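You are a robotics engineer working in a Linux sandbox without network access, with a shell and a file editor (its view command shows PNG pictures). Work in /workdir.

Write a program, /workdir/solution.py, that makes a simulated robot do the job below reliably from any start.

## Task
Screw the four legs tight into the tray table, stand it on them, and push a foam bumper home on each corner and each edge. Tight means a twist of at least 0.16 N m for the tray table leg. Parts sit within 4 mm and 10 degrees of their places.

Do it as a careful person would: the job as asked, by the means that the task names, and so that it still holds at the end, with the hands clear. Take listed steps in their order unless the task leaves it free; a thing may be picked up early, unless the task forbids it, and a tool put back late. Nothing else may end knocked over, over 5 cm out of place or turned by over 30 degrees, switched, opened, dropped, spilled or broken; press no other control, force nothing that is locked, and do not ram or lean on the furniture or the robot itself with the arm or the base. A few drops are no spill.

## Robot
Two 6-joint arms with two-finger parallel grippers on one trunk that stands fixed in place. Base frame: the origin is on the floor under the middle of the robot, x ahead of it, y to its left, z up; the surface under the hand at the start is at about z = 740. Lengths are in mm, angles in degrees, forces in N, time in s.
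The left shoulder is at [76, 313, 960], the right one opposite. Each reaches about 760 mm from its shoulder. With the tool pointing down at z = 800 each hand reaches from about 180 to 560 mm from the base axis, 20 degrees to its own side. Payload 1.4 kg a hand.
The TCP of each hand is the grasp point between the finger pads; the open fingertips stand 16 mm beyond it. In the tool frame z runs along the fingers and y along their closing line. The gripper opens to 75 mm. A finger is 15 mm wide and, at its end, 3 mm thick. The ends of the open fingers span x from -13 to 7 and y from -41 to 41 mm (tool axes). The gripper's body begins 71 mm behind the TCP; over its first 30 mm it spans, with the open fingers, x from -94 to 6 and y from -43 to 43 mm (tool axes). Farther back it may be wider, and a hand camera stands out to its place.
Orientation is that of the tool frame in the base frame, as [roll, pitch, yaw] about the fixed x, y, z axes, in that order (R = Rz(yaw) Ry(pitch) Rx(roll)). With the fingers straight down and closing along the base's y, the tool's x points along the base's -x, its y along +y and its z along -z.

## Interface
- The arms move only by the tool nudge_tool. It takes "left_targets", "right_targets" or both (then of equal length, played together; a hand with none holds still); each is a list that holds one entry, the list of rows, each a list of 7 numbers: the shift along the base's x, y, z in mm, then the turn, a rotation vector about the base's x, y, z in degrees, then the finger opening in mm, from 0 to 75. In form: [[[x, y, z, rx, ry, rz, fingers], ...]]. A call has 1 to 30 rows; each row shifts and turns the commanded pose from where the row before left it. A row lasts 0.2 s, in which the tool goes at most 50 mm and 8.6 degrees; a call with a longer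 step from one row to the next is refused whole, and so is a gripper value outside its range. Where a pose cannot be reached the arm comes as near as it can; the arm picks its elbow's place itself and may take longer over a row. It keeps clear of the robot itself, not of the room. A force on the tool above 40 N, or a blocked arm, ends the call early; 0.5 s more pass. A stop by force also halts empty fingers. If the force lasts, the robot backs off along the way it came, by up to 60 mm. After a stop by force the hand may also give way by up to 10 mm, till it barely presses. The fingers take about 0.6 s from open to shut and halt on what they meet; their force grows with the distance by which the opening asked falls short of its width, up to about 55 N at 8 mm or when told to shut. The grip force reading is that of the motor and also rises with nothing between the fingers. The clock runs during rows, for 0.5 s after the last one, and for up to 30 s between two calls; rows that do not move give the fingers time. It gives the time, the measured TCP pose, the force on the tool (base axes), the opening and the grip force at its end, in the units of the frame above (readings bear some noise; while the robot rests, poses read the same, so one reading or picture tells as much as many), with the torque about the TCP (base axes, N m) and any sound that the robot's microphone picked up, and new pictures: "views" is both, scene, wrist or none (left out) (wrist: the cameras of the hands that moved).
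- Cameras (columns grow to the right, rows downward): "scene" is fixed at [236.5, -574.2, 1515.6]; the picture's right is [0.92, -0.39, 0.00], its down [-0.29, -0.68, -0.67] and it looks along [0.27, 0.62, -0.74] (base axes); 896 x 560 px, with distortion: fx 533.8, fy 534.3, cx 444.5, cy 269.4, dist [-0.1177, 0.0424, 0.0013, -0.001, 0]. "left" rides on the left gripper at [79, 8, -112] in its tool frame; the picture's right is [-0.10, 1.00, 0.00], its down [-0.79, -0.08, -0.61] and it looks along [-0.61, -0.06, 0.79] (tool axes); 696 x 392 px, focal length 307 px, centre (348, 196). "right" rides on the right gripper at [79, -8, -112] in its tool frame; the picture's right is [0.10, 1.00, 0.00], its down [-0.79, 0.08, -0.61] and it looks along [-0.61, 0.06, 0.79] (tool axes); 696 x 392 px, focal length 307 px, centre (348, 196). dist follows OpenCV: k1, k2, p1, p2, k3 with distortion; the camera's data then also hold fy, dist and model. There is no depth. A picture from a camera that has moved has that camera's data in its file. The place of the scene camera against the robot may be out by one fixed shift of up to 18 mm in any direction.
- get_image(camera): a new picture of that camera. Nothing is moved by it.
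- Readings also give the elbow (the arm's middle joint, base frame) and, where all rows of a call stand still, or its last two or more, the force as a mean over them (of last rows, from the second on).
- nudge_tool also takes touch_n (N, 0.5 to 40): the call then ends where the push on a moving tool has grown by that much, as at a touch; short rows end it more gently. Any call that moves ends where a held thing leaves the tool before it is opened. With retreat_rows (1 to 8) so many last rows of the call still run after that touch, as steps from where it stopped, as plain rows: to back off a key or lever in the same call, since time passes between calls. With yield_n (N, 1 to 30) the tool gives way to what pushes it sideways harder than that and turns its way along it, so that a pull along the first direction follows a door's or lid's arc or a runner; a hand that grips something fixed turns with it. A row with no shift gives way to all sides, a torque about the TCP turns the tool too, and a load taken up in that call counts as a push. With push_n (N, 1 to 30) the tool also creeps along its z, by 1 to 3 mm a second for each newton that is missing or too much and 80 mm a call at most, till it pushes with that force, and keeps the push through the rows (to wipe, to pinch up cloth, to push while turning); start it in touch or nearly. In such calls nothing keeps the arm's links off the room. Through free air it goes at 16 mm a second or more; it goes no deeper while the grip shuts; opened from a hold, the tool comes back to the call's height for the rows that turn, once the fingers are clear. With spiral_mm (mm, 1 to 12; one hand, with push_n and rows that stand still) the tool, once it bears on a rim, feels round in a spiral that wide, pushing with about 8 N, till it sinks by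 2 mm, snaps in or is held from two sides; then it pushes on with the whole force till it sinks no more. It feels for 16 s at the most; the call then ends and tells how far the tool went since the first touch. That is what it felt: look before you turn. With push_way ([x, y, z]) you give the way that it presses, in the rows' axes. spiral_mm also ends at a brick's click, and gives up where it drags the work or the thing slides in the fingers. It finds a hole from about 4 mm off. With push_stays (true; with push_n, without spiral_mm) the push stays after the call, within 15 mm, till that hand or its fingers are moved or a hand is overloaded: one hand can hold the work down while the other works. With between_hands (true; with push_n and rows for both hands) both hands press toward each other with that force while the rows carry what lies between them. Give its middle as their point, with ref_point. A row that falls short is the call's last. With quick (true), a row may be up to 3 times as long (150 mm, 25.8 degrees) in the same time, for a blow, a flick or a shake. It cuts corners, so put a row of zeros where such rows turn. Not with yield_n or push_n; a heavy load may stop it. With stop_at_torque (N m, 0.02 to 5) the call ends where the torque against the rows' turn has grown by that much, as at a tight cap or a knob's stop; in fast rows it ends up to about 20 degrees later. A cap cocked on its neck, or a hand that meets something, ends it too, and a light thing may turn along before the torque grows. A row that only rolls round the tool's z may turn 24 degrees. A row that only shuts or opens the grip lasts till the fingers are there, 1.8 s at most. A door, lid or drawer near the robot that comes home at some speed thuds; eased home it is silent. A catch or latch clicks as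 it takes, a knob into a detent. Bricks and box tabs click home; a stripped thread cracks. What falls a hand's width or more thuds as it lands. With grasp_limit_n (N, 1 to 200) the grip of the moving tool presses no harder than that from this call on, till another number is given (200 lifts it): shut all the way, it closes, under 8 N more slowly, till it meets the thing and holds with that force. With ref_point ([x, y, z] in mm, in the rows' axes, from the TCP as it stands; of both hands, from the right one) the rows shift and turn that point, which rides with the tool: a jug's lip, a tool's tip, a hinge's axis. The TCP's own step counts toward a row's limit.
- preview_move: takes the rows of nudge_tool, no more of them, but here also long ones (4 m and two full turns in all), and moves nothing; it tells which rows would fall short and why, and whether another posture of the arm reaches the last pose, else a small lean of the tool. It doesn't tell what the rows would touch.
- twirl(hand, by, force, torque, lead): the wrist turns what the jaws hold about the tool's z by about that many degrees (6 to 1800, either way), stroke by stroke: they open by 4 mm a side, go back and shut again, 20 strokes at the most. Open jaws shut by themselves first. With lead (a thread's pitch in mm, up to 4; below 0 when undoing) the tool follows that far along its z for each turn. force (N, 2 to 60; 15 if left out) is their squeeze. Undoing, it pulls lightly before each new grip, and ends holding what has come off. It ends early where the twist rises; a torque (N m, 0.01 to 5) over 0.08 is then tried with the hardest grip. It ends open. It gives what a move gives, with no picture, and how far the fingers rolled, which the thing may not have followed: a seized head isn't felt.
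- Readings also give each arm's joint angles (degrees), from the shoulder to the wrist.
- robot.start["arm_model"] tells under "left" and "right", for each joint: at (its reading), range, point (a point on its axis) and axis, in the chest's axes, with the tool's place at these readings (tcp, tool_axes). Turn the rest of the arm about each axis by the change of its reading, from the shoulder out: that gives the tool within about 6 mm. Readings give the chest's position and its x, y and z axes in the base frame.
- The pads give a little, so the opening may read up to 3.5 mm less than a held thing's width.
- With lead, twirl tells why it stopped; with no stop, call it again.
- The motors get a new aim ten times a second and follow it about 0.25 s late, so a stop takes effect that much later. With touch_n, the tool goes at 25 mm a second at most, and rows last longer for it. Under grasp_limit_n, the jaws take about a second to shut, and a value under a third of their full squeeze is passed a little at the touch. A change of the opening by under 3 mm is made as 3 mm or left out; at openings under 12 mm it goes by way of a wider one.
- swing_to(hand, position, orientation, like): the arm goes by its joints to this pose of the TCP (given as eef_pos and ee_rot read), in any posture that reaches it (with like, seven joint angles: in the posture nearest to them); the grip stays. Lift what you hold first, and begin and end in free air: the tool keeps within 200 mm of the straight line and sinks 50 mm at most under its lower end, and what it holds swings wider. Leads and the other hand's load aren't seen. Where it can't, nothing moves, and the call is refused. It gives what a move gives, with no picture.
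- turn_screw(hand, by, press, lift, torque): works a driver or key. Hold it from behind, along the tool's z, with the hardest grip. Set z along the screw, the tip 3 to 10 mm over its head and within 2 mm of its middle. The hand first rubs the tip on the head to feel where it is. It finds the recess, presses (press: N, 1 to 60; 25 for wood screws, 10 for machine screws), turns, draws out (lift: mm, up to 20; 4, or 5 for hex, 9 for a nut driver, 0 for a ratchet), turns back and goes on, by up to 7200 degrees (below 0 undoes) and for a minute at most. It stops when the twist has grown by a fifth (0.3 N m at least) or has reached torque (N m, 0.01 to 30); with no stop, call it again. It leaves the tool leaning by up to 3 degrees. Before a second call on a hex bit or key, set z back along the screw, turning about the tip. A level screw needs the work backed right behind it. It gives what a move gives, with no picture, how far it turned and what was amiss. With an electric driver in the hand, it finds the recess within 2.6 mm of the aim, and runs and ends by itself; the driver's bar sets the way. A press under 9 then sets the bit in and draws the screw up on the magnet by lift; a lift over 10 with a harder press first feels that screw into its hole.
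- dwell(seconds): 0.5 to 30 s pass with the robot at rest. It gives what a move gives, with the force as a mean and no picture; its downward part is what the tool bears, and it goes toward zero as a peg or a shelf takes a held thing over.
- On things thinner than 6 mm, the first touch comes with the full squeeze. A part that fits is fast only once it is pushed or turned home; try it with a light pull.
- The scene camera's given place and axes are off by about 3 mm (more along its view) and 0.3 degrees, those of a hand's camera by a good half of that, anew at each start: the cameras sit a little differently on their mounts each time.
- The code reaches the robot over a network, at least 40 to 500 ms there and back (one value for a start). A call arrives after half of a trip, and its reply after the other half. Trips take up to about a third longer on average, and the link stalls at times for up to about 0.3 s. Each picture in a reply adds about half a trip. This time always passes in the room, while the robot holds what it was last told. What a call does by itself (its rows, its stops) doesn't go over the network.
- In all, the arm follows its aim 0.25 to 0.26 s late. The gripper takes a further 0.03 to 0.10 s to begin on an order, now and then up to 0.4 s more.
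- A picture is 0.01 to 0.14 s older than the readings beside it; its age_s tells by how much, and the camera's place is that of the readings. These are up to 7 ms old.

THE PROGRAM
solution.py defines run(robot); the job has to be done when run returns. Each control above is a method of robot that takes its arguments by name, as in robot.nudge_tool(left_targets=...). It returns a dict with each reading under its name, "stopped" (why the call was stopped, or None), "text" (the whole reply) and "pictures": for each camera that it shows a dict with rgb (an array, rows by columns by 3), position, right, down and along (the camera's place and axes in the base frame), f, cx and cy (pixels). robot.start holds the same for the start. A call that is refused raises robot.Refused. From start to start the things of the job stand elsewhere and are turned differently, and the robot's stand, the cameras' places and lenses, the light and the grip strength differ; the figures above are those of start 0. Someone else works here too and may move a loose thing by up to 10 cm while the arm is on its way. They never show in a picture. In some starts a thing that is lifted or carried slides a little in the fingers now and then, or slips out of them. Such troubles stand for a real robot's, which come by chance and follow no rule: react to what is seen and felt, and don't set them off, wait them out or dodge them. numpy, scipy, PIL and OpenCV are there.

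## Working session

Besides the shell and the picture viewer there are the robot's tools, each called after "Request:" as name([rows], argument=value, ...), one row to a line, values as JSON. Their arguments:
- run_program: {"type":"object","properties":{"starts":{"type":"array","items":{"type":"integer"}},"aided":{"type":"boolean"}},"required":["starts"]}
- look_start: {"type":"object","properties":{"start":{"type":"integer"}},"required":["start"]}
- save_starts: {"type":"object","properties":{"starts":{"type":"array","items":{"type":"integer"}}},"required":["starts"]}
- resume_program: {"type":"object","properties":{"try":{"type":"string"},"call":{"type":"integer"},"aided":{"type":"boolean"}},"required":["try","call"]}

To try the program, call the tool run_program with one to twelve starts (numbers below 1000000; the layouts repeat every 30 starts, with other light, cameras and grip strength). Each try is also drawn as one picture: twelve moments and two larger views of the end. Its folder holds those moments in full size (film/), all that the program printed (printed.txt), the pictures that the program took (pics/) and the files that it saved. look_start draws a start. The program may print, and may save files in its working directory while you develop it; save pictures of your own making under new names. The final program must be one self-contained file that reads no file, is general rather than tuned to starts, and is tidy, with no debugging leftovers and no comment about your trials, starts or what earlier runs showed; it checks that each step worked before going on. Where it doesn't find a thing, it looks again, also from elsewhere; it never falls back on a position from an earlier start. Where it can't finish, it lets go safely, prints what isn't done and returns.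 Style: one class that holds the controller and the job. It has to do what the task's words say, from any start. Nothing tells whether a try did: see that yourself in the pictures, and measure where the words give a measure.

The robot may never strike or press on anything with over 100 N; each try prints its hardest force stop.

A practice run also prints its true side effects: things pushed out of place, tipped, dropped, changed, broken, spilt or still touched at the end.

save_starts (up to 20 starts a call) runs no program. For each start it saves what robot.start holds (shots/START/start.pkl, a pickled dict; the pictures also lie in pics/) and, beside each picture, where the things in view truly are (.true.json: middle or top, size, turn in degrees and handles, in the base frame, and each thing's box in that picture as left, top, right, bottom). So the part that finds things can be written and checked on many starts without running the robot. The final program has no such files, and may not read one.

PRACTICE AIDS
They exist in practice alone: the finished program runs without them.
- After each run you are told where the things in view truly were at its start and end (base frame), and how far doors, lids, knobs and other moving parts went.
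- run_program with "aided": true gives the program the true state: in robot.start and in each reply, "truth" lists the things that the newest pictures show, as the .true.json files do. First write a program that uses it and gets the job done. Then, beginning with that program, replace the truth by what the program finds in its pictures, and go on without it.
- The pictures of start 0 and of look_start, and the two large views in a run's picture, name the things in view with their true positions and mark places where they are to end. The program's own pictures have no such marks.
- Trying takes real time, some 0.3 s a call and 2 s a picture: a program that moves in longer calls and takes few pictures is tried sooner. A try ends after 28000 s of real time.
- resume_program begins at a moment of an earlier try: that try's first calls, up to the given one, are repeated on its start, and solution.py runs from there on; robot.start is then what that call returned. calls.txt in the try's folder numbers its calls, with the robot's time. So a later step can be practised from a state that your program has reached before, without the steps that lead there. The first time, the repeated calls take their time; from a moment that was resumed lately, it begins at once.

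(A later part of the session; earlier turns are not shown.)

```bash
cd /workdir; cat src/d_estimate.py
```

```text
class Assembler:
    """The estimate of the scene, the control of the arms, and the job."""

    def __init__(self, robot):
        self.robot = robot
        self.arms, self.things, self.views, self.done = {}, {}, [], set()
        self.pushes = dict.fromkeys(BUMPERS, 0)
        self.random = np.random.default_rng(0)
        self.cov = np.diag(np.tile(ERROR_SPREAD, 2) ** 2)
        for i, hand in enumerate(HANDS):
            start, picture = robot.start, robot.start["pictures"][hand]
            grip, camera = read_pose(start, hand), shift(*picture["position"])
            camera[:3, :3] = Rotation.from_matrix(np.transpose(
                [picture["right"], picture["down"], picture["along"]])).as_matrix()
            joints = from_readings(hand, start[hand + "_joint angles"])
            self.arms[hand] = SimpleNamespace(
                errors=ERROR_MEAN.copy(), block=slice(36 * i, 36 * i + 36),
                lens=inverse(grip) @ camera, reference=board_colour(picture["rgb"]),
                size=picture["rgb"].shape[:2], focal=picture["f"],
                centre=np.array([picture["cx"], picture["cy"]]) - 0.5, joints=joints, lag=np.zeros(6),
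                command=joints, aim=joints, load=np.zeros(6), way=np.zeros(6), bias=np.zeros(6),
                friction=IDLE_FRICTION.copy(), lessons=0, rows=0, opening=75.0, width=start[hand + "_grip_width"],
                held=None, placed=None)

    # ------------------------------------------------------------------------------- the estimate

    def joint_error(self, hand, joints, lag):
        errors = self.arms[hand].errors
        return (errors[ZERO] + errors[DRIFT] + errors[SAG] * own_weight(chain(hand, joints))
                + errors[PLAY] * np.clip(lag / (0.8 * FRICTION), -1, 1) - FLEX * lag)

    def footing(self, hand):
        return shift(*BASE[hand]) @ motion(self.arms[hand].errors[FOOT]) @ shift(*-BASE[hand])

    def frames(self, hand, joints, lag=0.0):
        """Where the links truly are at these readings."""
        return self.footing(hand) @ chain(hand, joints + self.joint_error(hand, joints, lag))

    def joints_for(self, hand, poses, lag=0.0):
        """The readings at which the tool truly has these poses."""
        true = solve(hand, inverse(self.footing(hand)) @ poses)
        return true - self.joint_error(hand, true - self.arms[hand].errors[ZERO], lag)

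    def arm_now(self, hand):
        arm = self.arms[hand]
        if arm.placed is None:
            frames = self.frames(hand, arm.joints, arm.lag)
            axes = joint_axes(frames)
            screws = np.c_[np.cross(frames[:6, :3, 3], axes) * RAD, axes].T
            arm.placed = frames, np.hstack([
                screws, screws * own_weight(chain(hand, arm.joints)),
                screws * np.clip(arm.lag / (0.8 * FRICTION), -1, 1), screws,
                adjoint(shift(*BASE[hand])), np.zeros((6, 6))])
        return arm.placed

    def place(self, name):
        """The pose of a hand or a thing in the base frame."""
        if name is None:
            return np.eye(4)
        if name in HANDS:
            return self.arm_now(name)[0][6]
        return self.place(self.things[name].parent) @ self.things[name].pose

    def twist(self, name):
        """How a hand or a thing moves with each number of the filter's state."""
        if name in self.things:
            matrix = self.twist(self.things[name].parent)
            matrix[:, self.things[name].block] += adjoint(self.place(name))
            return matrix
        matrix = np.zeros((6, len(self.cov)))
        if name in HANDS:
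            matrix[:, self.arms[name].block] = self.arm_now(name)[1]
        return matrix

    def camera(self, hand):
        arm = self.arms[hand]
        return self.place(hand) @ arm.lens @ motion(arm.errors[MOUNT])

    def set_joints(self, hand, joints, lag):
        """Takes new readings; the further the arm has moved, the less of its drift is known."""
        arm = self.arms[hand]
        kept = np.exp(-np.abs(joints - arm.joints).max() / 30 - 0.02)
        index = np.arange(len(self.cov))[arm.block][DRIFT]
        self.cov[index] *= kept
        self.cov[:, index] *= kept
        self.cov[index, index] += (1 - kept ** 2) * ERROR_SPREAD[DRIFT] ** 2
        arm.errors[DRIFT] *= kept
        arm.joints, arm.lag, arm.placed = joints, lag, None

    def correct(self, step):
        for arm in self.arms.values():
            arm.errors, arm.placed = arm.errors + step[arm.block], None
        for thing in self.things.values():
            thing.pose = thing.pose @ motion(step[thing.block])

    def observe(self, rows, residuals, spread):
        """A measurement that is linear in the filter's state."""
        noise = np.diag(np.broadcast_to(spread, len(rows)) ** 2)
        gain = self.cov @ rows.T @ np.linalg.inv(rows @ self.cov @ rows.T + noise)
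        self.cov = self.cov - gain @ rows @ self.cov
        self.correct(gain @ residuals)

    def snapshot(self):
        return (self.cov.copy(), {hand: arm.errors.copy() for hand, arm in self.arms.items()},
                {name: SimpleNamespace(**vars(thing)) for name, thing in self.things.items()})

    def restore(self, snapshot):
        self.cov = snapshot[0].copy()
        for hand, arm in self.arms.items():
            arm.errors, arm.placed = snapshot[1][hand].copy(), None
        self.things = {name: SimpleNamespace(**vars(thing)) for name, thing in snapshot[2].items()}

    def put(self, name, pose, spread):
        """Takes a thing to be at this pose, whatever was believed before."""
        if name not in self.things:
            size = len(self.cov)
            self.cov = np.pad(self.cov, (0, 6))
            self.things[name] = SimpleNamespace(kind=name.rstrip(" 1234"), block=slice(size, size + 6))
        thing = self.things[name]
        thing.pose, thing.parent, thing.seat, thing.lost = pose, None, None, False
        self.cov[thing.block] = self.cov[:, thing.block] = 0
        self.loosen(name, spread)

    def loosen(self, name, spread, frame=None):
        """Allows for a thing having moved: along and about the axes of a frame or of the base."""
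        pose, index = self.place(name), self.things[name].block
        mixing = adjoint(inverse(pose) @ (shift(*pose[:3, 3]) if frame is None else frame)) * spread
        self.cov[index, index] += mixing @ mixing.T

    def attach(self, name, parent):
        """From now on the thing moves with this hand or thing, or stays where it is."""
        thing, pose = self.things[name], self.place(name)
        change = np.eye(len(self.cov))
        change[thing.block] += adjoint(inverse(pose)) @ (self.twist(thing.parent) - self.twist(parent))
        self.cov = change @ self.cov @ change.T
        thing.pose, thing.parent = inverse(self.place(parent)) @ pose, parent

    def constrain(self, name, parent, frame, twist, spread):
        """The thing lies by this twist, in the frame's axes, from where it is believed to be."""
        known = np.isfinite(spread)
        rows = adjoint(inverse(frame)) @ (self.twist(name) - self.twist(parent))
        self.observe(rows[known], np.asarray(twist)[known], np.asarray(spread)[known])

    def ground(self, points, but=None):
        """The height of the desk, the board or the flat tray under each point."""
        local = carry(inverse(self.place("board")), points)
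        level = np.where((np.abs(local[..., :2]) < BOARD_HALF).all(-1), BOARD_TOP, DESK)
        if "tray" in self.things and but != "tray" and abs(self.place("tray")[2, 2]) > 0.99:
            local, top = carry(inverse(self.place("tray")), points), self.place("tray")[2, 3] + TRAY_HALF[2]
            level = np.where((np.abs(local[..., :2]) < TRAY_HALF[:2] - 2).all(-1)
                             & (points[..., 2] > top - 8), top, level)
        return level

    def lowest(self, name):
        """The point of a thing, with what is fixed to it, that is nearest to the ground; its height."""
        points = np.concatenate([carry(self.place(part), SHAPES[self.things[part].kind].samples[:, 0])
                                 for part in [name] + self.riders(name)])
        heights = points[:, 2] - self.ground(points, name)
        return points[np.argmin(heights)], heights.min()

    def touches_ground(self, name, spread=0.4):
        point, height = self.lowest(name)
        if abs(height) < 12:
            self.constrain(name, None, shift(*point), -height * np.r_[Z, 0, 0, 0],
                           [np.inf, np.inf, spread, np.inf, np.inf, np.inf])

    def stands_upright(self, name):
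        """The thing rests on the ground with its z axis upward or downward."""
        pose = self.place(name)
        self.constrain(name, None, shift(*pose[:3, 3]),
                       np.r_[0, 0, 0, aligning(pose[:3, 2] * np.sign(pose[2, 2]), Z)],
                       [np.inf, np.inf, np.inf, 0.15, 0.15, np.inf])
        self.touches_ground(name, 0.25)

    # ------------------------------------------------------------------------------------ seeing

    def view_of(self, hand, picture):
        arm = self.arms[hand]
        rgb = picture["rgb"].astype(np.float32)
        colours = classify(rgb, arm.reference)
        colours[gripper_mask(hand, arm.width, colours.shape)] = HIDDEN
        shades = np.dstack([rgb[..., 0] - rgb[..., 1], rgb[..., 2] - rgb[..., 1], 0.35 * rgb[..., 1]])
        return SimpleNamespace(hand=hand, joints=arm.joints, lag=arm.lag, colours=colours,
                               shades=shades, light=rgb[..., 1].copy(), focal=arm.focal, centre=arm.centre,
                               spheres=self.spheres_now(OTHER[hand]))

    def cast(self, view, pixels):
        """What each pixel should show: the thing's name, the colour and the depth."""
        camera = self.camera(view.hand)
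        directions = rays(view, camera, pixels)
        depths = np.full(len(pixels), np.inf)
        names, colours = np.full(len(pixels), "", object), np.full(len(pixels), PLAIN)
        for name, thing in self.things.items():
            eye = inverse(self.place(name)) @ camera
            local = rays(view, eye, pixels)
            for piece in SHAPES[thing.kind].pieces:
                if piece.planes is not None and self.is_known(name):
                    depth = entry_depth(piece, eye[:3, 3], local)
                    nearer = depth < depths
                    depths[nearer], names[nearer], colours[nearer] = depth[nearer], name, piece.colour
        offsets = view.spheres[:, :3] - camera[:3, 3]
        along = unit(directions) @ offsets.T
        covered = ((length(offsets) ** 2 - along ** 2 < (view.spheres[:, 3] + 6) ** 2) & (along > 0)
                   & (along < (depths * length(directions))[:, None])).any(1)
        names[covered], colours[covered] = "", HIDDEN
        return names, colours, depths

    def outlines(self, view, names):
        """The parts of the things' outlines that nothing hides and that stand out in colour."""
        camera = self.camera(view.hand)
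        whole = {name: silhouette(view, camera, SHAPES[self.things[name].kind], self.place(name))
                 for name in names}
        probes = [project(view, camera, carry(self.place(name), points))[:, None]
                  + normals[:, None] * np.array([[-1.5], [1.5], [4.0]])
                  for name, (points, normals, _, _) in whole.items()]
        if not probes:
            return {}
        shown, colours, _ = (found.reshape(-1, 3) for found in
                             self.cast(view, np.concatenate(probes).reshape(-1, 2)))
        outlines, first = {}, 0
        for name, parts in whole.items():
            rows, colour = slice(first, first + len(parts[0])), parts[2]
            first = rows.stop
            keep = ((shown[rows, 0] == name) & (colours[rows, 0] == colour)
                    & BORDERS[colour[:, None], colours[rows, 1:]].all(1))
            if keep.sum() > 2:
                outlines[name] = [part[keep] for part in (*parts, colours[rows, 1])]
        return outlines

    def fit(self, view, names):
        """Updates the filter with these things' outlines; tells how well each was borne out."""
        arm, total, widest = self.arms[view.hand], np.zeros(len(self.cov)), np.inf
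        for share in (1, 0.6, 0.35, 0.2, 0.1, 0, 0):
            if share and widest < 3.5:
                continue
            if widest > 5:
                outlines = self.outlines(view, names)
            camera, camera_twist = self.camera(view.hand), self.twist(view.hand)
            camera_twist[:, arm.block][:, MOUNT] = adjoint(camera)
            information, pull = np.zeros_like(self.cov), np.zeros_like(total)
            support, widest = {}, 0
            for name, (points, normals, colours, spans, beyond) in outlines.items():
                world = carry(self.place(name), points)
                pixels, depth = project(view, camera, world), (world - camera[:3, 3]) @ camera[:3, 2]
                slope = np.c_[view.focal * normals, -((pixels - view.centre) * normals).sum(1)]
                slope = slope @ camera[:3, :3].T / np.maximum(depth, 10)[:, None]
                rows = np.c_[slope, np.cross(world, slope) * RAD]
                relative = self.twist(name) - camera_twist
                spread = np.sqrt(np.abs((rows @ (relative @ self.cov @ relative.T) * rows).sum(1)))
                reach = 2.6 + share * np.minimum(2.5 * spread, 36)
                distance, found = find_edges(view, pixels, normals, colours, beyond, reach)
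                weights = (found * spans / (1 + spans.sum() / 400) / 12
                           / (0.12 + ((reach - 2.6) / 3) ** 2) / (1 + (3.5 * distance / reach) ** 2))
                weights *= 0.03 if name == "leaflet" and len(names) > 1 else 1
                information += relative.T @ (rows.T * weights @ rows) @ relative
                pull += relative.T @ (rows.T @ (weights * distance))
                support[name] = agreement(normals, spans, found & (np.abs(distance) < 1.6))
                widest = max(widest, reach.max())
            system = np.eye(len(total)) + self.cov @ information
            step = np.linalg.solve(system, self.cov @ (pull + information @ total)) - total
            self.correct(step)
            total += step
        self.cov = np.linalg.solve(system, self.cov)
        self.cov = (self.cov + self.cov.T) / 2
        return support

    def revisit(self, views, names):
        """Fits things in earlier views."""
        now = {hand: (arm.joints, arm.lag) for hand, arm in self.arms.items()}
        supports = []
        for view in views:
            self.set_joints(view.hand, view.joints, view.lag)
            supports.append(self.fit(view, names))
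        for hand in HANDS:
            self.set_joints(hand, *now[hand])
        return supports

    def unexplained(self, view):
        """The view with what known things account for blanked, its camera, and their depths."""
        arm, (rows, columns) = self.arms[view.hand], view.colours.shape
        now = arm.joints, arm.lag
        arm.joints, arm.lag, arm.placed = view.joints, view.lag, None
        pixels = np.stack(grid(np.arange(1.5, rows, 4), np.arange(1.5, columns, 4))[::-1], -1)
        names, expected, depths = (found.reshape(-1, columns // 4) for found in self.cast(view, pixels))
        camera = self.camera(view.hand)
        (arm.joints, arm.lag), arm.placed = now, None

        def covering(mask):
            return ndimage.binary_dilation(mask).repeat(4, 0).repeat(4, 1)[:rows, :columns]

        colours = view.colours.copy()
        if self.is_known("tray") and self.is_known("leaflet"):
            colours[(colours == WOOD) & ~covering((names == "tray") | (names == "leaflet"))] = LEG_WOOD
        for colour in (FOAM, LEG_WOOD, DARK):
            colours[covering(expected == colour) & (colours == colour)] = HIDDEN
        if not self.is_known("leaflet"):
            colours[covering(names == "tray")] = PLAIN
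        colours[covering(expected == HIDDEN)] = HIDDEN
        colours[covering(names == "leaflet") & (colours == FOAM)] = PLAIN
        depths = np.where(names == "board", 9999, np.minimum(depths, 9999)).astype(np.float32)
        return SimpleNamespace(colours=colours, depths=depths, camera=camera, light=view.light,
                               focal=view.focal, centre=view.centre)

    def is_known(self, name):
        thing = self.things.get(name)
        return bool(thing) and not thing.lost and (thing.parent != "tray" or self.is_known("tray"))

    def levels(self):
        """The heights on which a loose thing may lie."""
        if self.is_known("tray"):
            return [BOARD_TOP, self.place("tray")[2, 3] + TRAY_HALF[2]]
        return [BOARD_TOP]

    def search(self, name, views, rests=None):
        """Looks for a thing among what the views show and no known thing accounts for."""
        kind = SHAPES[name.rstrip(" 1234")]
        if name in self.things:
            self.things[name].lost = True
        blanked = [self.unexplained(view) for view in views]
        yaws = {"board": [0], "leaflet": [-30, -15, 0, 15, 30]}.get(name, np.arange(0, 360, 15))
        starts = []
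        for level in self.levels():
            for rest in kind.rests if rests is None else rests:
                height = level + rest[2, 3]
                spots = seeds(blanked, kind, height)
                if level > BOARD_TOP:
                    local = carry(inverse(self.place("tray")), spots)
                    spots = spots[(np.abs(local[:, :2]) < TRAY_HALF[:2]).all(1)]
                turns = spin(2, [0] if name.startswith("leg") and abs(rest[2, 2]) > 0.9 else yaws)
                starts.append((shift(*spots.T)[:, None] @ turns @ shift(0, 0, -rest[2, 3]) @ rest)
                              .reshape(-1, 4, 4))
        spread = np.array([min(kind.spacing / 2, 10)] * 2 + [0, 0, 0, 2 if name == "board" else 6])
        if kind.spacing < 20:
            spread[2:5] = (2.5, 4, 4) if name.startswith("leg") else (1, 1, 1)
        starts = np.concatenate(starts)
        if not len(starts):
            return False
        before, best, most = self.snapshot(), None, -np.inf
        for pose, score in zip(*best_matches(blanked, kind, starts, spread, self.random)):
            if score < (0.4 if kind.spacing < 30 else 0.1):
                continue
            if name.startswith(("long", "short")):
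                pose = slot_turned_right(blanked, pose, kind.solids[0].half[0])
            self.put(name, pose, spread + [1, 1, 0.4, 0.15, 0.15, 0] if name != "board" else (15, 20, 0, 0, 0, 2))
            if name.startswith("leg") and abs(pose[2, 2]) > 0.9:
                self.stands_upright(name)
            elif name.startswith("leg"):
                self.loosen(name, (0, 0, 8, 0, 0, 0), pose)
            nearest = [views[i] for i in np.argsort([-match([view], kind, pose)[0] for view in blanked])]
            self.revisit(nearest[:3], [name])
            if name in PARTS:
                self.touches_ground(name)
            supports = [support[name] for support in self.revisit(nearest, [name]) if name in support]
            evidence = sum(found.pixels * (found.share + found.worst - 0.8) for found in supports)
            self.note(name, score, evidence, supports)
            if evidence > most:
                best, most = self.snapshot(), evidence
            self.restore(before)
        if most > 40:
            self.restore(best)
        return most > 40

    def note(self, *a):
        pass

    def absorb(self, view):
        """Brings the estimate up to date with a new view, allowing for things that have moved."""
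        self.views = self.views[-9:] + [view]
        names = [name for name in self.things if self.is_known(name)]
        before = self.snapshot()
        support = self.fit(view, names)
        doubtful = [name for name, found in support.items()
                    if name != "board" and found.pixels > 40
                    and (found.share < 0.15 if name == "leaflet" else found.worst < 0.45)]
        failed = []
        for _ in range(2 if doubtful else 0):
            self.restore(before)
            for name in set(doubtful) - set(failed):
                free = self.things[name].seat is None
                self.loosen(name, (7, 7, 2, 2, 2, 5) if free else (2, 2, 2, 1, 1, 1))
            second = self.fit(view, [name for name in names if name not in failed])
            support.update(second)
            if failed:
                break
            failed = [name for name in doubtful if name not in second or second[name].worst < 0.55]
            if not failed:
                break
        for name in set(doubtful) - set(failed):
            if name in PARTS and self.things[name].parent is None:
                self.touches_ground(name)
        for name in failed:
            thing = self.things[name]
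            if thing.parent is None and support[name].pixels > 80 and support[name].share < 0.5:
                thing.lost = True
        return support
```

```bash
cd /workdir; cat src/e_motion.py
```

```text
    # ------------------------------------------------------------------------------------ moving

    def read(self, reply):
        for hand, arm in self.arms.items():
            joints, finer = from_readings(hand, reply[hand + "_joint angles"]), solve(hand, read_pose(reply, hand))
            joints = finer if np.abs(finer - joints).max() < 0.4 else joints
            arm.width = reply[hand + "_grip_width"]
            if np.abs(joints - arm.joints).max() + np.abs(arm.command - joints - arm.lag).max() > 0.02:
                self.set_joints(hand, joints, arm.command - joints)

    def take_over(self, hand):
        """Commands the arm to where it is: a stop, or many rows, leave its command unknown."""
        arm = self.arms[hand]
        arm.command = arm.aim = np.clip(arm.joints, LOWEST, HIGHEST)
        arm.load, arm.way, arm.lag, arm.placed = np.zeros(6), np.zeros(6), np.zeros(6), None
        arm.rows = 0
        pose = tool(hand, arm.command)
        angles = Rotation.from_matrix(pose[:3, :3]).as_euler("xyz", degrees=True)
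        try:
            self.read(self.robot.swing_to(hand=hand, position=pose[:3, 3].tolist(),
                                          orientation=angles.tolist(),
                                          like=to_readings(hand, arm.command)))
        except self.robot.Refused:
            pass

    def friction(self, hand, joints):
        """How far each joint's command has to lead for it to move."""
        return self.arms[hand].friction + LOADED_FRICTION * np.abs(own_weight(chain(hand, joints)))

    def rows_for(self, tracks, hold, stretch=1):
        """Turns tracks of aims and loads into rows that make up for friction and the slow wrist."""
        commands = {}
        for hand, track in tracks.items():
            arm = self.arms[hand]
            track = np.concatenate([track, track[-1:].repeat(hold, 0)])
            steps = np.diff(track, axis=0)[:, :6]
            lead = np.concatenate([(steps[:-1] + steps[1:]) / 2, np.zeros((1, 6))]) * LEAD_ROWS
            commands[hand] = [arm.command]
            for point, step, ahead, friction in zip(track[1:], steps, lead, self.friction(hand, track[1:, :6])):
                arm.way = np.where(np.abs(step) > 0.01, np.sign(step), arm.way)
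                commands[hand].append(np.clip(
                    point[:6] + point[6:] + ahead + arm.bias + arm.way * friction, LOWEST, HIGHEST))
            arm.rows += len(steps)
            arm.aim, arm.load, arm.command = track[-1, :6], track[-1, 6:], commands[hand][-1]
        for _ in range(6):
            poses = {hand: tool(hand, np.array(joints)) for hand, joints in commands.items()}
            rows = {hand: difference(pose[1:], pose[:-1]) for hand, pose in poses.items()}
            too_long = np.any([(length(row[:, :3]) > 49 * stretch) | (length(row[:, 3:]) > 8.5 * stretch)
                               for row in rows.values()], 0)
            if not too_long.any():
                break
            for joints in commands.values():
                for i in np.flatnonzero(too_long)[::-1]:
                    joints.insert(i + 1, (joints[i] + joints[i + 1]) / 2)
        return {hand: np.c_[row, np.full(len(row), self.arms[hand].opening)] for hand, row in rows.items()}

    def send(self, rows, **options):
        """Plays rows; after a stop, takes the arms over where they are.  Tells why it stopped."""
        count = len(next(iter(rows.values())))
        for first in range(0, count, 30):
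            targets = {hand + "_targets": [row[first:first + 30].tolist()] for hand, row in rows.items()}
            self.reply = self.robot.nudge_tool(**targets, **options)
            self.read(self.reply)
            if self.reply["stopped"]:
                reply = self.reply
                for hand in rows:
                    self.take_over(hand)
                return reply["stopped"]
        return None

    def drive(self, paths, pace=1.0, hold=1, loads=None, fingers=(None, None), at_once=False,
              least=1e-3, **options):
        """Moves arms together through joint angles.

        Loads are command offsets that make forces; fingers are openings for before and after;
        least is the least number of rows for each step.  At once means in one call: an arm that
        ends a call under a heavy load counts as blocked.
        """
        points = {}
        for hand, path in paths.items():
            arm, path = self.arms[hand], np.reshape(path, (-1, 6))
            load = np.broadcast_to(0 if loads is None else loads[hand], path.shape)
            start = np.r_[arm.joints if loads is None else arm.aim, arm.load]
            points[hand] = np.vstack([start, np.c_[path, load]])
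            arm.opening = arm.opening if fingers[0] is None else float(fingers[0])
        rows_needed = least
        for hand, track in points.items():
            poses = tool(hand, track[:, :6] + track[:, 6:])
            steps = difference(poses[1:], poses[:-1])
            rows_needed = np.maximum(rows_needed, np.max(
                [length(steps[:, :3]) / 38, length(steps[:, 3:]) / 6.5,
                 np.abs(np.diff(track, axis=0)).max(1) / 7], 0) / pace)
        clock = np.r_[0, np.cumsum(rows_needed)]
        if at_once:
            clock *= min(1, 22.9 / clock[-1])
        parts, is_quick = int(np.ceil(clock[-1] / 23)), bool(pace > 1.1)
        before = {hand: self.arms[hand].joints for hand in paths}
        for part in range(parts):
            count = int(np.ceil(clock[-1] / parts * 1.1 + min(clock[-1], 1.5) - 0.3)) or 1
            speeds = np.minimum(np.minimum(np.arange(count) + 1, count - np.arange(count)), 2.5)
            times = (part + np.r_[0, np.cumsum(speeds)] / speeds.sum()) * clock[-1] / parts
            tracks = {hand: np.transpose([np.interp(times, clock, column) for column in track.T])
                      for hand, track in points.items()}
            rows = self.rows_for(tracks, hold if part == parts - 1 else 0, 3 if is_quick else 1)
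            for hand in paths:
                if part == 0 and fingers[0] is not None:
                    rows[hand] = np.vstack([self.finger_row(hand, fingers[0]), rows[hand]])
                if part == parts - 1 and fingers[1] is not None:
                    rows[hand] = np.vstack([rows[hand], self.finger_row(hand, fingers[1])])
            stopped = self.send(rows, **options, **({"quick": True} if is_quick else {}))
            if stopped:
                raise RuntimeError(f"a move was stopped: {stopped}")
        if loads is None and hold >= 2 and fingers[1] is None:
            for hand in paths:
                self.learn_friction(hand, before[hand])

    def learn_friction(self, hand, before):
        arm = self.arms[hand]
        miss = (arm.aim - arm.joints) * (np.abs(arm.aim - before) > 1)
        if np.abs(miss).max() < 1.6:
            arm.lessons += 1
            miss *= max(1 / (arm.lessons + 5), 0.05)
            arm.bias = np.clip(arm.bias + miss, -0.8, 0.8)
            arm.friction = np.clip(arm.friction + miss * arm.way, 0.4 * IDLE_FRICTION, 2 * IDLE_FRICTION)

    def settle(self, hand, pose, tolerances, tries=3):
        """Corrects the tool till it is within these tolerances of a pose; gives the share that it misses by."""
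        arm = self.arms[hand]
        for attempt in range(tries + 1):
            miss = np.abs(difference(pose, self.place(hand)) / tolerances).max()
            if miss < 1 or attempt == tries:
                return miss
            step = self.joints_for(hand, pose, arm.lag) - arm.joints
            worth_it = np.abs(step) > np.array([0.2, 0.1, 0.1, 0.3, 0.3, 0.5])
            start = np.where(worth_it, arm.joints, arm.aim)
            trim = np.where(step * arm.way > 0, arm.load + arm.aim - start, arm.load * ~worth_it)
            self.send(self.rows_for({hand: np.c_[[start, start + worth_it * step], [trim, trim]]}, 2))

    def glide(self, hand, poses, pace=0.4, hold=2, **options):
        """Moves the tool straight to a pose, or through several."""
        if poses.ndim == 2:
            poses = straight(self.place(hand), poses, 4)
        self.drive({hand: self.joint_path(hand, poses)}, pace, hold, **options)

    def joint_path(self, hand, poses, loads=0.0):
        """The readings along a way, with the backlash that each joint's direction brings."""
        arm = self.arms[hand]
        steps = np.diff(self.joints_for(hand, np.concatenate([[self.place(hand)], poses])), axis=0)
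        ways = np.where(np.abs(steps) > 0.02, np.sign(steps), arm.way)
        return self.joints_for(hand, poses, ways * FRICTION + loads)

    def exert(self, moves, pace=0.4, hold=1, **options):
        """Moves tools together; moves gives each hand's poses, and the forces and moments to exert there."""
        paths, loads = {}, {}
        for hand, (poses, forces, *moments) in moves.items():
            frames = chain(hand, self.joints_for(hand, poses))
            twisting = sum((joint_axes(frames) * moment[..., None, :]).sum(-1) for moment in moments)
            loads[hand] = (torques(frames, frames[:, 6, :3, 3], forces) + twisting) / STIFFNESS
            paths[hand] = self.joint_path(hand, poses, loads[hand])
        self.drive(paths, pace, hold, loads, **options)

    def relax(self, *hands):
        """Takes the strain out of arms that press on something."""
        for hand in hands:
            self.arms[hand].way = np.zeros(6)
        self.drive({hand: self.arms[hand].joints for hand in hands})

    def finger_row(self, hand, opening):
        self.arms[hand].opening = float(opening)
        return np.array([[0] * 6 + [opening]], float)

    def grip(self, hand, opening, **options):
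        """Sets the fingers and gives the width that they come to."""
        self.send({hand: self.finger_row(hand, opening)}, **options)
        return self.arms[hand].width

    def pictures(self, *hands):
        self.send({hand: self.finger_row(hand, self.arms[hand].opening) for hand in hands}, views="wrist")
        return [self.view_of(hand, self.reply["pictures"][hand]) for hand in hands]

    def look(self, hand):
        """Takes a picture and tells how well it bears out each thing."""
        return self.absorb(self.pictures(hand)[0])

    # ---------------------------------------------------------------------------------- planning

    def riders(self, name):
        """All things that move with this hand or thing."""
        return [rider for child, thing in self.things.items() if thing.parent == name
                for rider in [child] + self.riders(child)]

    def spheres_of(self, names, frame=None):
        """The spheres that cover these things, in the frame of a hand, a thing or the base."""
        return np.concatenate([np.zeros((0, 4))] + [
            placed_spheres(inverse(self.place(frame)) @ self.place(name),
                           SHAPES[self.things[name].kind].spheres) for name in names])

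    def spheres_now(self, hand):
        return arm_spheres(self.arm_now(hand)[0], self.arms[hand].width)

    def gap_from(self, names, spheres):
        """The least distance of each set of spheres from these things."""
        flat, gaps = spheres.reshape(-1, 4), [np.full(spheres.shape[:-1], 99.0)]
        low, high = (flat[:, :3] - flat[:, 3:]).min(0), (flat[:, :3] + flat[:, 3:]).max(0)
        for name in names:
            pose = self.place(name)
            for part in SHAPES[self.things[name].kind].solids:
                middle = (pose @ part.frame)[:3, 3]
                if length(middle - np.clip(middle, low, high)) < length(part.half) + 40:
                    gaps.append(gap_to(part, pose, spheres))
        return np.min(gaps, (0, -1))

    def clearance(self, spheres, ignore=(), floor=True):
        """The least distance of each set of spheres from the things, the desk and the robot's stand."""
        gaps = [gap_to(part, np.eye(4), spheres) for part in ROBOT_SOLIDS]
        if floor:
            board = np.abs(spheres[..., :2] - self.place("board")[:2, 3])
            level = np.where((board < BOARD_HALF + 3 + spheres[..., 3:]).all(-1), BOARD_TOP, DESK)
            gaps.append(spheres[..., 2] - spheres[..., 3] - level)
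        names = [name for name in self.things if name not in ignore]
        return np.minimum(np.min(gaps, (0, -1)), self.gap_from(names, spheres))

    def spheres_at(self, hand, joints, opening):
        spheres = arm_spheres(self.frames(hand, joints), opening)
        spheres[..., 3] += np.clip(spheres[..., 3] - 6, 0, 4)
        return spheres

    def arm_clearance(self, hand, joints, opening, ignore=(), other=True):
        """The clearance of an arm at these readings; what it holds isn't counted."""
        spheres = self.spheres_at(hand, joints, opening)
        gaps = self.clearance(spheres, list(ignore) + self.riders(hand))
        if other:
            gaps = np.minimum(gaps, between(spheres[..., ::2, :], self.spheres_now(OTHER[hand])[::2]) - 25)
        return gaps

    def way_clearance(self, hand, joints):
        """The clearance of an arm and of what it holds, at each of these readings."""
        arm, riders = self.arms[hand], self.riders(hand)
        gaps = self.arm_clearance(hand, joints, max(arm.width, arm.opening))
        if riders:
            spheres = placed_spheres(self.frames(hand, joints)[..., 6, :, :], self.spheres_of(riders, hand))
            gaps = np.minimum(gaps, self.clearance(spheres, riders))
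            gaps = np.minimum(gaps, between(spheres, self.spheres_now(OTHER[hand])[::2]) - 15)
        return gaps

    def route(self, hand, goal):
        """A path of joint angles to the goal that keeps clear of everything, or None."""
        start = self.arms[hand].joints
        ends = np.array([start, goal])
        end_gaps, poses = self.way_clearance(hand, ends), self.frames(hand, ends)[:, 6]

        def raised(end, height, back=0):
            shares = np.array([1, 0.75, 0.5])
            options = self.joints_for(hand, shift(0, 0, height * shares) @ poses[end] @ shift(0, 0, -back * shares))
            fine = slack(options) > -25
            return np.clip(options[np.argmax(fine)], LOWEST + 2, HIGHEST - 2) if fine.any() else ends[end]

        detours = [[]] + [[raised(0, first), raised(1, second)] for first, second in
                          ((40, 40), (100, 40), (40, 100), (100, 100), (170, 170))]
        for count in range(120):
            lifts = self.random.uniform(-20, (140, 70), (2, 2)).clip(0)
            middle = (start + goal) / 2 + self.random.normal([0, -20, -10, 0, 0, 0], [15, 15, 15, 15, 15, 30])
            detours.append([raised(0, *lifts[0]), *[np.clip(middle, LOWEST + 5, HIGHEST - 5)] * (count % 2),
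                            raised(1, *lifts[1])])
        best, least = None, -8
        for detour in detours:
            path = subdivided(np.array([start, *detour, goal]), 2.5)
            run = np.r_[0, np.cumsum(length(np.diff(tool(hand, path)[:, :3, 3], axis=0)))]
            needed = np.minimum(22, np.minimum(end_gaps[0] - 2 + run / 6, end_gaps[1] - 2 + (run[-1] - run) / 6))
            spare = (self.way_clearance(hand, path) - needed).min()
            if spare > least:
                best, least = path[1:], spare
            if spare >= 0:
                break
        return best

    def travel(self, hand, goal, hold=1):
        """Takes an arm to these joint angles, moving the other one out of the way if need be."""
        other = OTHER[hand]
        may_move = not self.arms[other].held
        if self.arms[hand].rows > 150:
            self.take_over(hand)
        if may_move and between(self.spheres_at(hand, goal, 50), self.spheres_now(other)) < 90:
            self.park(other)
        path = self.route(hand, goal)
        if path is None and may_move:
            self.park(other)
            path = self.route(hand, goal)
        if path is None:
            raise RuntimeError(f"the {hand} arm has no free way")
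        self.drive({hand: path}, 1.0 if self.arms[hand].held else 1.4, hold)

    def is_parked(self, hand):
        return np.abs(self.arms[hand].joints - PARKED * MIRROR[hand]).max() < 6

    def park(self, hand):
        if not self.is_parked(hand):
            path = self.route(hand, PARKED * MIRROR[hand])
            if path is None:
                raise RuntimeError(f"the {hand} arm has no free way back")
            self.drive({hand: path}, 1.4, hold=0)

    def rate(self, hand, poses):
        """The joint angles for sequences of poses, and how awkward each is: infinite if out of reach."""
        rough = solve(hand, inverse(self.footing(hand)) @ poses) - self.arms[hand].errors[ZERO]
        room = slack(rough).min(-1)
        cost = (np.maximum(9 - room, 0) ** 2 / 20 + (np.abs(rough[..., 4]).max(-1) / 70) ** 4
                + (np.abs(rough[..., 5]).max(-1) / 130) ** 2)
        return rough, np.where(room > 2.5, cost, np.inf)

    def feasible(self, hand, poses, costs, opening, ignore=(), margin=2.5, enough=40, carried=None):
        """The costs of sequences of poses, with awkwardness and closeness added; the cheapest only.

        Carried gives things that move along, and their motion at each pose of the sequence.
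        """
        costs, checked = costs + self.rate(hand, poses)[1], np.full(len(poses), np.inf)
        order = np.argsort(costs)[:min(3000, np.isfinite(costs).sum())]
        batch = max(20, 500 // poses.shape[1])
        for first in range(0, len(order), batch):
            chosen = order[first:first + batch]
            spheres = self.spheres_at(hand, self.joints_for(hand, poses[chosen]), opening)
            gaps = self.clearance(spheres, [*ignore, *self.riders(hand), *(carried[0] if carried else ())])
            if carried:
                gaps = np.minimum(gaps, self.gap_from(carried[0], placed_spheres(inverse(carried[1]), spheres)))
            gaps = gaps.min(-1)
            checked[chosen] = np.where(gaps > margin, costs[chosen] + 4 / np.maximum(gaps, 1), np.inf)
            if np.isfinite(checked).sum() >= enough:
                break
        return checked

    # ----------------------------------------------------------------------------------- finding

    def survey(self):
        """Looks over the desk from several sides, finds all things and calibrates the arms."""
        for hand in HANDS:
            self.take_over(hand)
            self.arms[hand].opening = 0.0
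        views = []
        for joints in SURVEY:
            self.drive({hand: joints * MIRROR[hand] for hand in HANDS}, hold=2)
            views += self.pictures(*HANDS)
        if not self.search("board", views):
            raise RuntimeError("the work board was not found")
        for name in PARTS[:1] + ["leaflet"] + PARTS[1:]:
            self.search(name, views)
        self.revisit(views, list(self.things))
        self.views = views
```

```bash
cd /workdir; cat src/f_handling.py src/h_turn.py
```

```text
    def viewpoint(self, hand, points, ignore, away=170, facing=None, unlike=None):
        """Joint angles from which the hand's camera sees these points well, and their cost."""
        arm, middle, count = self.arms[hand], points.mean(0), 5000
        spots = middle + self.random.uniform((-260, -260, 30), (200, 260, 280), (count, 3))
        yaw, lean, side, roll = self.random.uniform((-25, -5, -30, -110), (25, 60, 30, 110), (count, 4)).T
        poses = shift(*spots.T) @ pointing_down(heading(spots - BASE[hand]) + yaw, lean, side) @ spin(2, roll)
        joints, costs = self.rate(hand, poses[:, None])
        joints, costs, cameras = (part[np.isfinite(costs)] for part in (joints[:, 0], costs, poses @ arm.lens))
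        mask = gripper_mask(hand, arm.opening, arm.size)
        mask[:12] = mask[:, :20] = mask[:, -20:] = True
        shown = sample(mask.astype(np.uint8), project(arm, cameras, points), smooth=False, border=1) == 0
        eyes = cameras[:, :3, 3]
        costs = costs / 4 + np.abs(length(eyes - middle) - away) / 60 + np.abs(joints - arm.joints).max(1) / 60
        if facing is not None:
            costs += 8 * np.maximum(0.72 - unit(eyes - middle) @ facing, 0)
        if unlike is not None:
            costs += 8 * np.maximum(unit(eyes - middle) @ unit(unlike - middle) - 0.75, 0)
        best = np.argsort(costs - 12 * shown.mean(1))[:80]
        if not len(best):
            return None, np.inf
        spheres = self.spheres_of([name for name in self.things if name not in ignore])
        sight = points - eyes[best, None]
        offsets = spheres[:, :3] - eyes[best, None]
        along = np.clip(unit(sight) @ np.swapaxes(offsets, 1, 2), 0, length(sight)[..., None] - 8)
        misses = length(offsets[:, None] - along[..., None] * unit(sight)[:, :, None]) - spheres[:, 3] + 3
        costs = costs[best] + 12 * (1 - (shown[best] & (misses.min(2) > 0)).mean(1))
        costs[self.arm_clearance(hand, joints[best], arm.opening, other=False) < 28] = np.inf
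        return joints[best[np.argmin(costs)]], costs.min()

    def look_at(self, points, ignore, hands=HANDS, **wishes):
        """Looks at some points with whichever free hand sees them best."""
        options = {hand: self.viewpoint(hand, points, ignore, **wishes)
                   for hand in hands if not self.arms[hand].held}
        hand = min(options, key=lambda hand: options[hand][1])
        if not np.isfinite(options[hand][1]):
            raise RuntimeError("no place to look from")
        self.travel(hand, options[hand][0], hold=2)
        return self.look(hand)

    def inspect(self, name, **wishes):
        """Looks at a thing; tells whether it is where it was believed to be."""
        points = carry(self.place(name), SHAPES[self.things[name].kind].probes[:14])
        return self.is_seen(name, self.look_at(points, [name] + self.riders(name), **wishes))

    def is_seen(self, name, support):
        return name in support and support[name].share > 0.62 and support[name].worst > 0.45

    def find(self, name):
        """Looks for a thing that isn't where it was: near its last place, then all over the desk."""
        last, views = self.place(name)[:3, 3] * [1, 1, 0] + BOARD_TOP * Z, self.views[-1:]
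        self.put(name, shift(*last - 100 * Z), np.ones(6))
        self.things[name].lost = True
        board = self.place("board")[:3, 3]
        spots = [last, last] + sorted((board + [x, y, 0] for x in (-80, 150) for y in (330, 0, -330)),
                                      key=lambda spot: length(spot - last))
        for spot in spots:
            eye = self.camera(views[-1].hand)[:3, 3] if views else None
            self.look_at(spot + block((-110, 0, 110), (-110, 0, 110), [15]), [name], away=300, unlike=eye)
            views.append(self.views[-1])
            if len(views) > 1 and self.search(name, views) and self.inspect(name):
                return
        self.things[name].lost = True
        raise RuntimeError(f"the {name} was not found")

    def confirm(self, name, **wishes):
        """Makes sure of where a thing is."""
        if self.things[name].lost or not self.inspect(name, **wishes) and not self.inspect(name):
            self.find(name)

    # ---------------------------------------------------------------------------------- handling

    def resting_places(self, name, rests, room):
        """Poses in which a thing could be put down on the board or the tray, with room round it."""
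        kind, board = SHAPES[self.things[name].kind], self.place("board")
        spots = carry(board, block(np.arange(-150, 151, 25), np.arange(-400, 401, 25), [50]))
        spots[:, 2] = self.ground(spots)
        poses = (shift(*spots.T)[:, None] @ rests).reshape(-1, 4, 4)
        spheres = placed_spheres(poses, kind.spheres[::2])
        rim = (spheres[:, :, None, :3] + 26 * block((-1, 1), (-1, 1), [0])).reshape(len(poses), -1, 3)
        is_level = np.abs(self.ground(rim * [1, 1, 0] + 999 * Z) - spots[:, 2:].repeat(len(rests), 0)) < 1
        studs = np.c_[carry(self.place("tray"), STUDS), np.full(4, 8)]
        gaps = np.minimum(self.clearance(spheres, [name, "tray"], floor=False), between(spheres, studs))
        return poses[is_level.all(1) & (gaps > room)]

    def off_the_ground(self, name, grasps, opening):
        """How far each grasp has to be drawn back for the hand to stay off the ground."""
        poses = self.place(name) @ grasps
        spheres = placed_spheres(poses, hand_spheres(opening))
        lowest = (spheres[..., 2] - spheres[..., 3] - self.ground(spheres[..., :3])).min(-1)
        return np.maximum(2.6 - lowest, 0) / np.maximum(-poses[:, 2, 2], 0.05)

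    def plan_move(self, name, hands, grasps, costs, opening, targets, target_costs):
        """The best hand, grasp and target for moving a thing, or None."""
        best, least = None, np.inf
        for hand in hands if len(targets) else ():
            variety = self.random.uniform(0, 8, len(grasps))
            picks = self.feasible(hand, (self.place(name) @ grasps)[:, None] @ WITHDRAWING, costs + variety,
                                  opening, [name], margin=1.5, enough=250) - variety
            fine = np.flatnonzero(np.isfinite(picks))
            if not len(fine):
                continue
            grasp, target = self.random.choice(fine, 30000), self.random.integers(len(targets), size=30000)
            poses = targets[target] @ grasps[grasp]
            poses = np.concatenate([poses[:, None] @ WITHDRAWING, shift(0, 0, 30) @ poses[:, None]], 1)
            totals = self.feasible(hand, poses, picks[grasp] + target_costs[target], opening, [name], 1.5)
            i = np.argmin(totals)
            if totals[i] < least:
                least = totals[i]
                best = SimpleNamespace(hand=hand, grasp=grasps[grasp[i]], target=targets[target[i]], cost=least)
        return best

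    def reach(self, hand, name, grasp, opening, back=WITHDRAWING[1]):
        """Brings the open fingers round a thing; the grasp is given in the thing's frame."""
        self.arms[hand].opening = opening
        before = self.place(name) @ grasp
        self.travel(hand, self.joints_for(hand, before @ back), hold=2)
        support = self.look(hand)
        if name in support and support[name].share < 0.45 and self.things[name].seat is None:
            self.things[name].lost = True
        if self.things[name].lost:
            raise RuntimeError(f"the {name} is not where it was")
        pose = self.place(name) @ grasp
        miss = difference(pose, before)
        if length(miss[:3]) > 9 or length(miss[3:]) > 10:
            raise RuntimeError(f"the {name} has moved")
        self.glide(hand, straight(pose @ back, pose, 4), 0.5)

    def clasp(self, hand, name, width, squeeze=200):
        """Shuts the fingers on a thing that is this wide."""
        give = 18 if name in BUMPERS else 5
        if not -give < self.grip(hand, 0, grasp_limit_n=squeeze) - width < 3:
            self.release(hand, width + 20)
            self.loosen(name, (6, 6, 1, 2, 2, 6))
            raise RuntimeError(f"the {hand} hand missed the {name}")
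        self.arms[hand].held = name

    def pick_up(self, hand, name, grasp, opening, width, squeeze=200):
        """Grips a thing and lifts it."""
        self.reach(hand, name, grasp, opening)
        self.clasp(hand, name, width, squeeze)
        self.attach(name, hand)
        self.loosen(name, (0.7, 3, 0.7, 4, 1, 4), self.place(hand))
        self.constrain(name, hand, self.place(hand), difference(np.eye(4), self.things[name].pose @ grasp),
                       [np.inf, 0.3, np.inf, 0.3, np.inf, 0.3])
        self.glide(hand, shift(0, 0, 35) @ self.place(hand), 0.5)

    def holding(self, hand, pose):
        """The pose of the tool that gives the thing in it this pose."""
        return pose @ inverse(self.things[self.arms[hand].held].pose)

    def check_hold(self, hand):
        """Looks at what the hand holds, which may have slid in the fingers."""
        name = self.arms[hand].held
        self.loosen(name, (0.5, 0.1, 0.5, 0.1, 0.7, 0.1), self.place(hand))
        self.look(hand)
        if self.arms[hand].width < 3:
            raise RuntimeError(f"the {name} slipped out of the fingers")

    def set_down(self, hand, target, opening):
        """Puts down what the hand holds."""
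        name = self.arms[hand].held
        self.travel(hand, self.joints_for(hand, self.holding(hand, shift(0, 0, 25) @ target)), hold=2)
        if name in LEGS:
            self.check_hold(hand)
        self.glide(hand, self.holding(hand, shift(0, 0, np.array([12, 5, 0, -2.5])) @ target), 0.3)
        self.attach(name, None)
        self.loosen(name, (1.5, 1.5, 2, 3, 3, 3))
        self.release(hand, opening)
        if abs(target[2, 2]) > 0.99:
            self.stands_upright(name)
        else:
            self.touches_ground(name)

    def release(self, hand, opening, back=WITHDRAWING[1]):
        """Opens the fingers and draws them back."""
        self.arms[hand].held = None
        self.glide(hand, self.place(hand) @ back, 0.7, hold=0, fingers=(opening, None))


    # ---------------------------------------------------------------------- turning the table over

    def across(self):
        """The tray's pose, turned by half a turn if need be so that its x axis points to the left."""
        return self.place("tray") @ spin(2, 0 if self.place("tray")[1, 0] > 0 else 180)

    def holders(self):
        return [hand for hand in HANDS if self.arms[hand].held]

    def carry_table(self, motions, shares):
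        """The hands that hold the table take it through these motions, bearing these shares of its weight."""
        hands = self.holders()
        weights = np.multiply.outer(shares, Z) * TABLE_WEIGHT / len(hands)
        middle = np.mean([self.place(hand)[:3, 3] for hand in hands], 0)
        levers = motions[:, :3, :3] @ (carry(self.place("tray"), TABLE_CENTRE)[0] - middle)
        self.exert({hand: (motions @ self.place(hand), weights, np.cross(levers, weights) / 1000)
                    for hand in hands}, 0.4, 2, at_once=True)
        for hand in hands:
            self.show("carry", hand)
            L("   miss", self.arms[hand].aim - self.arms[hand].joints, self.arms[hand].load, self.truth_near(middle, "top"))

    def watch_table(self, spread, frame=None):
        """Looks at the table, which is being held and may have moved by this much."""
        self.loosen("tray", spread, frame)
        if min(self.arms[hand].width for hand in self.holders()) < 4:
            raise RuntimeError("the table slipped out of the fingers")
        supports = [self.absorb(view) for view in self.pictures(*self.holders())]
        L("   table", self.place("tray")[:3, 3], np.arccos(self.place("tray")[2, 2]) / RAD, self.errs(["tray"]), self.lowest("tray"))
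        return any(self.is_seen("tray", support) for support in supports)

    def plan_tipping(self):
        """The hands lift the table by its far legs and turn with it, then let the legs pivot in the pads."""
        table, board = self.across(), self.place("board")
        outward, best = -table[:3, 1], None
        legs = [max(LEGS, key=lambda name: self.place(name)[:3, 3] @ (outward + SIDE[hand] * table[:3, 0]))
                for hand in HANDS]
        for rigid, spare in zip(*grid((65, 55), (10, 35, 60))):
            angles = np.r_[0, np.linspace(0, rigid, 6), np.linspace(rigid, ON_EDGE, 6), ON_EDGE]
            poses = rolling(table, -angles)
            feet = carry(inverse(board) @ poses[-1], block((-117, 117), [81], [137]))[:, 0].min()
            slide = (spare - BOARD_HALF[0] - feet) * np.minimum(angles / rigid, 1)
            lifts = np.r_[0, 0, 8, 16, 16, 16, 16, np.zeros(7)]
            motions = shift(*np.outer(outward, slide) + np.outer(Z, lifts)) @ poses @ inverse(table)
            first, last = grid(np.arange(-20, 41, 5), np.arange(0, 61, 5))
            leans = first[:, None] + np.minimum(angles, rigid)
            leans += (last - leans[:, -1])[:, None] * np.maximum(angles - rigid, 0) / (ON_EDGE - rigid)
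            ways = {}
            for hand, name in zip(HANDS, legs):
                hinges = (motions @ self.place(name) @ shift(0, 0, LEG_HALF - 45))[:, :3, 3]
                ways[hand] = shift(*hinges.T) @ pointing_down(heading(outward), leans)
                ways[hand][:, [0, -1]] = ways[hand][:, [0, -1]] @ WITHDRAWING[1]
            costs = (first - last + 60) / 60 + (65 - rigid) / 20 + 8 / spare
            plan = self.plan_both_hands(legs, ways, dict.fromkeys(HANDS, costs), motions, LEG_OPENING)
            if plan and (best is None or plan.cost < best.cost):
                best = plan
        return best

    def tilt(self):
        return np.arccos(np.clip(self.place("tray")[2, 2], -1, 1)) / RAD

    def tip_onto_edge(self, plan):
        """Tips the table toward the robot till it rests on a long edge and two feet."""
        self.take_table(plan, 29, 200)
        self.attach("tray", "left")
        self.carry_table(plan.motions[1:7], [0.5, 1, 1, 1, 1, 1])
        self.watch_table((3, 1, 3, 1, 4, 1), self.place("left"))
        self.carry_table(shift(0, 0, [-3 - self.lowest("tray")[1]]), [0])
        self.attach("tray", None)
        self.send({hand: self.finger_row(hand, 0) for hand in HANDS}, grasp_limit_n=16)
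        for share in (0.45, 0.65, 1, 1):
            self.touches_ground("tray")
            table, tilt = self.across(), self.tilt()
            shares = np.linspace(0, share, 5)[1:]
            poses = rolling(table, -shares * (ON_EDGE - tilt))
            along, edge = table[:3, 0], carry(table, TABLE_SECTION)[3]
            weight = np.cross(carry(poses, TABLE_CENTRE)[:, 0] - edge, Z) @ along * TABLE_WEIGHT / 2
            moves = {}
            for hand in HANDS:
                now = self.place(hand)
                hinges = carry(poses @ inverse(table), now[None, :3, 3])[:, 0]
                turn = difference(plan.ways[hand][-2], now)[3:] @ along * np.r_[0, 0, 0, along]
                radial = np.cross(np.cross(along, hinges - edge), along)
                forces = (np.cross(along, radial) * ((weight - PIVOT_FRICTION) / length(radial) ** 2)[:, None]
                          - 2 * unit(radial))
                tools = np.array([moved(shift(*hinge - now[:3, 3]) @ now, turn * part)
                                  for hinge, part in zip(hinges, shares)])
                moves[hand] = tools, forces, along * PIVOT_FRICTION / 1000
            self.exert(moves, 0.3, 2)
            for hand in HANDS:
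                self.show("tip", hand)
                L("   miss", difference(moves[hand][0][-1], self.place(hand)), self.truth_near(edge, "top"))
            self.things["tray"].pose = poses[-1] @ inverse(table) @ self.place("tray")
            is_seen = self.watch_table((2, 4, 2, 4, 0.5, 1), poses[-1] @ shift(0, 115, 0))
            if is_seen and self.tilt() > ON_EDGE - 3:
                break
        self.relax(*HANDS)
        for hand in HANDS:
            self.release(hand, LEG_OPENING + 10)
        self.loosen("tray", (3, 3, 0, 0, 0, 1))
        self.confirm("tray")

    def plan_standing(self):
        """One hand pinches the slab's top edge, carries the table to its place and rolls it onto its feet."""
        table, board = self.across(), self.place("board")
        table = table @ spin(2, 0 if table[2, 1] < 0 else 180)
        angles = np.r_[np.full(4, self.tilt()), 115, 125, 135, 145, 152, 160, 180, 180]
        shares, lifts = np.r_[0, 0, 0, 0.25, 0.5, 0.75, 0.95, np.ones(5)], np.r_[0, 0, 40, 45, 45, 35, 15, np.zeros(5)]
        poses = shift(0, 0, lifts) @ rolling(table, self.tilt() - angles)
        spot, angle, roll = grid((-25, 0, 25), np.arange(-50, 51, 10), (90, -90))
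        pinches = shift(spot, 14 - TRAY_HALF[1], 0) @ spin(2, angle - 90) @ spin(1, -90) @ spin(2, roll)
        x, y, turn = grid(board[0, 3] + np.arange(-75, 76, 25), board[1, 3] + np.arange(-90, 91, 30),
                          np.arange(-90, 91, 15))
        wishes = np.hypot(x - 400, y) / 100 + np.abs(turn) / 90
        parts, best = self.table_parts(), None
        spheres = self.spheres_of(parts)[::2]
        for count, i in enumerate(np.argsort(wishes)):
            if best and wishes[i] + 2 > best.cost:
                break
            turned = poses.copy()
            turned[:, :3, :3] = (spin(2, turn[i] * shares) @ poses)[:, :3, :3]
            path = carry(spin(2, turn[i]), poses[:, :3, 3] - poses[-1, :3, 3])[:, :2] + [x[i], y[i]]
            turned[:, :2, 3] = poses[0, :2, 3] + np.outer(shares, path[7] - poses[0, :2, 3])
            turned[7:, :2, 3] = path[7:]
            motions = turned @ inverse(table)
            feet = carry(inverse(board) @ turned[-1], STUDS)[:, :2]
            if ((np.abs(feet) > BOARD_HALF - 25).any()
                    or self.clearance(placed_spheres(motions[2:], spheres), parts, floor=False).min() < 8):
                continue
            ways = motions @ (table @ pinches)[:, None]
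            ways[:, -2:, :3, :3] = ways[:, -3:-2, :3, :3]
            ways[:, [0, -1]] = ways[:, [0, -1]] @ WITHDRAWING[1]
            for hand in HANDS:
                costs = self.feasible(hand, ways, wishes[i] + np.abs(spot) / 25 + (angle / 50) ** 2,
                                      GRASP_OPENING, parts, 3, 10, (parts, motions))
                if costs.min() < (best.cost if best else np.inf):
                    best = SimpleNamespace(hand=hand, way=ways[np.argmin(costs)], poses=motions @ self.place("tray"),
                                           cost=costs.min())
        return best

    def tip_onto_feet(self, plan):
        hand = plan.hand
        self.reach(hand, "tray", inverse(plan.poses[0]) @ plan.way[1], GRASP_OPENING)
        self.clasp(hand, "tray", 12)
        self.attach("tray", hand)
        self.watch_table((2, 0.5, 2, 1, 2, 1), self.place(hand))
        self.carry_table(plan.poses[1:10] @ inverse(self.place("tray")), [0.5, 1, 1, 1, 1, 0.9, 0.4, 0.2, 0.25])
        self.watch_table((2, 0.5, 2, 1, 2, 1), self.place(hand))
        self.attach("tray", None)
        self.touches_ground("tray")
        table = self.place("tray")
        table = table @ spin(2, 0 if table[2, 1] < 0 else 180)
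        motions = rolling(table, (self.tilt() - 180) * np.linspace(0.25, 1, 4)) @ inverse(table)
        tools = np.tile(self.place(hand), (4, 1, 1))
        tools[:, :3, 3] = (motions @ tools)[:, :3, 3] + np.outer([1, 0.6, 0.2, 0], 8 * Z)
        self.exert({hand: (tools, np.outer([1, 1, 1, 0], 3 * Z))}, 0.3, 2, fingers=(38, None))
        self.things["tray"].pose = motions[-1] @ self.place("tray")
        self.loosen("tray", (5, 5, 3, 2, 2, 3))
        self.stands_upright("tray")
        self.release(hand, GRASP_OPENING + 5)
        self.confirm("tray")
```

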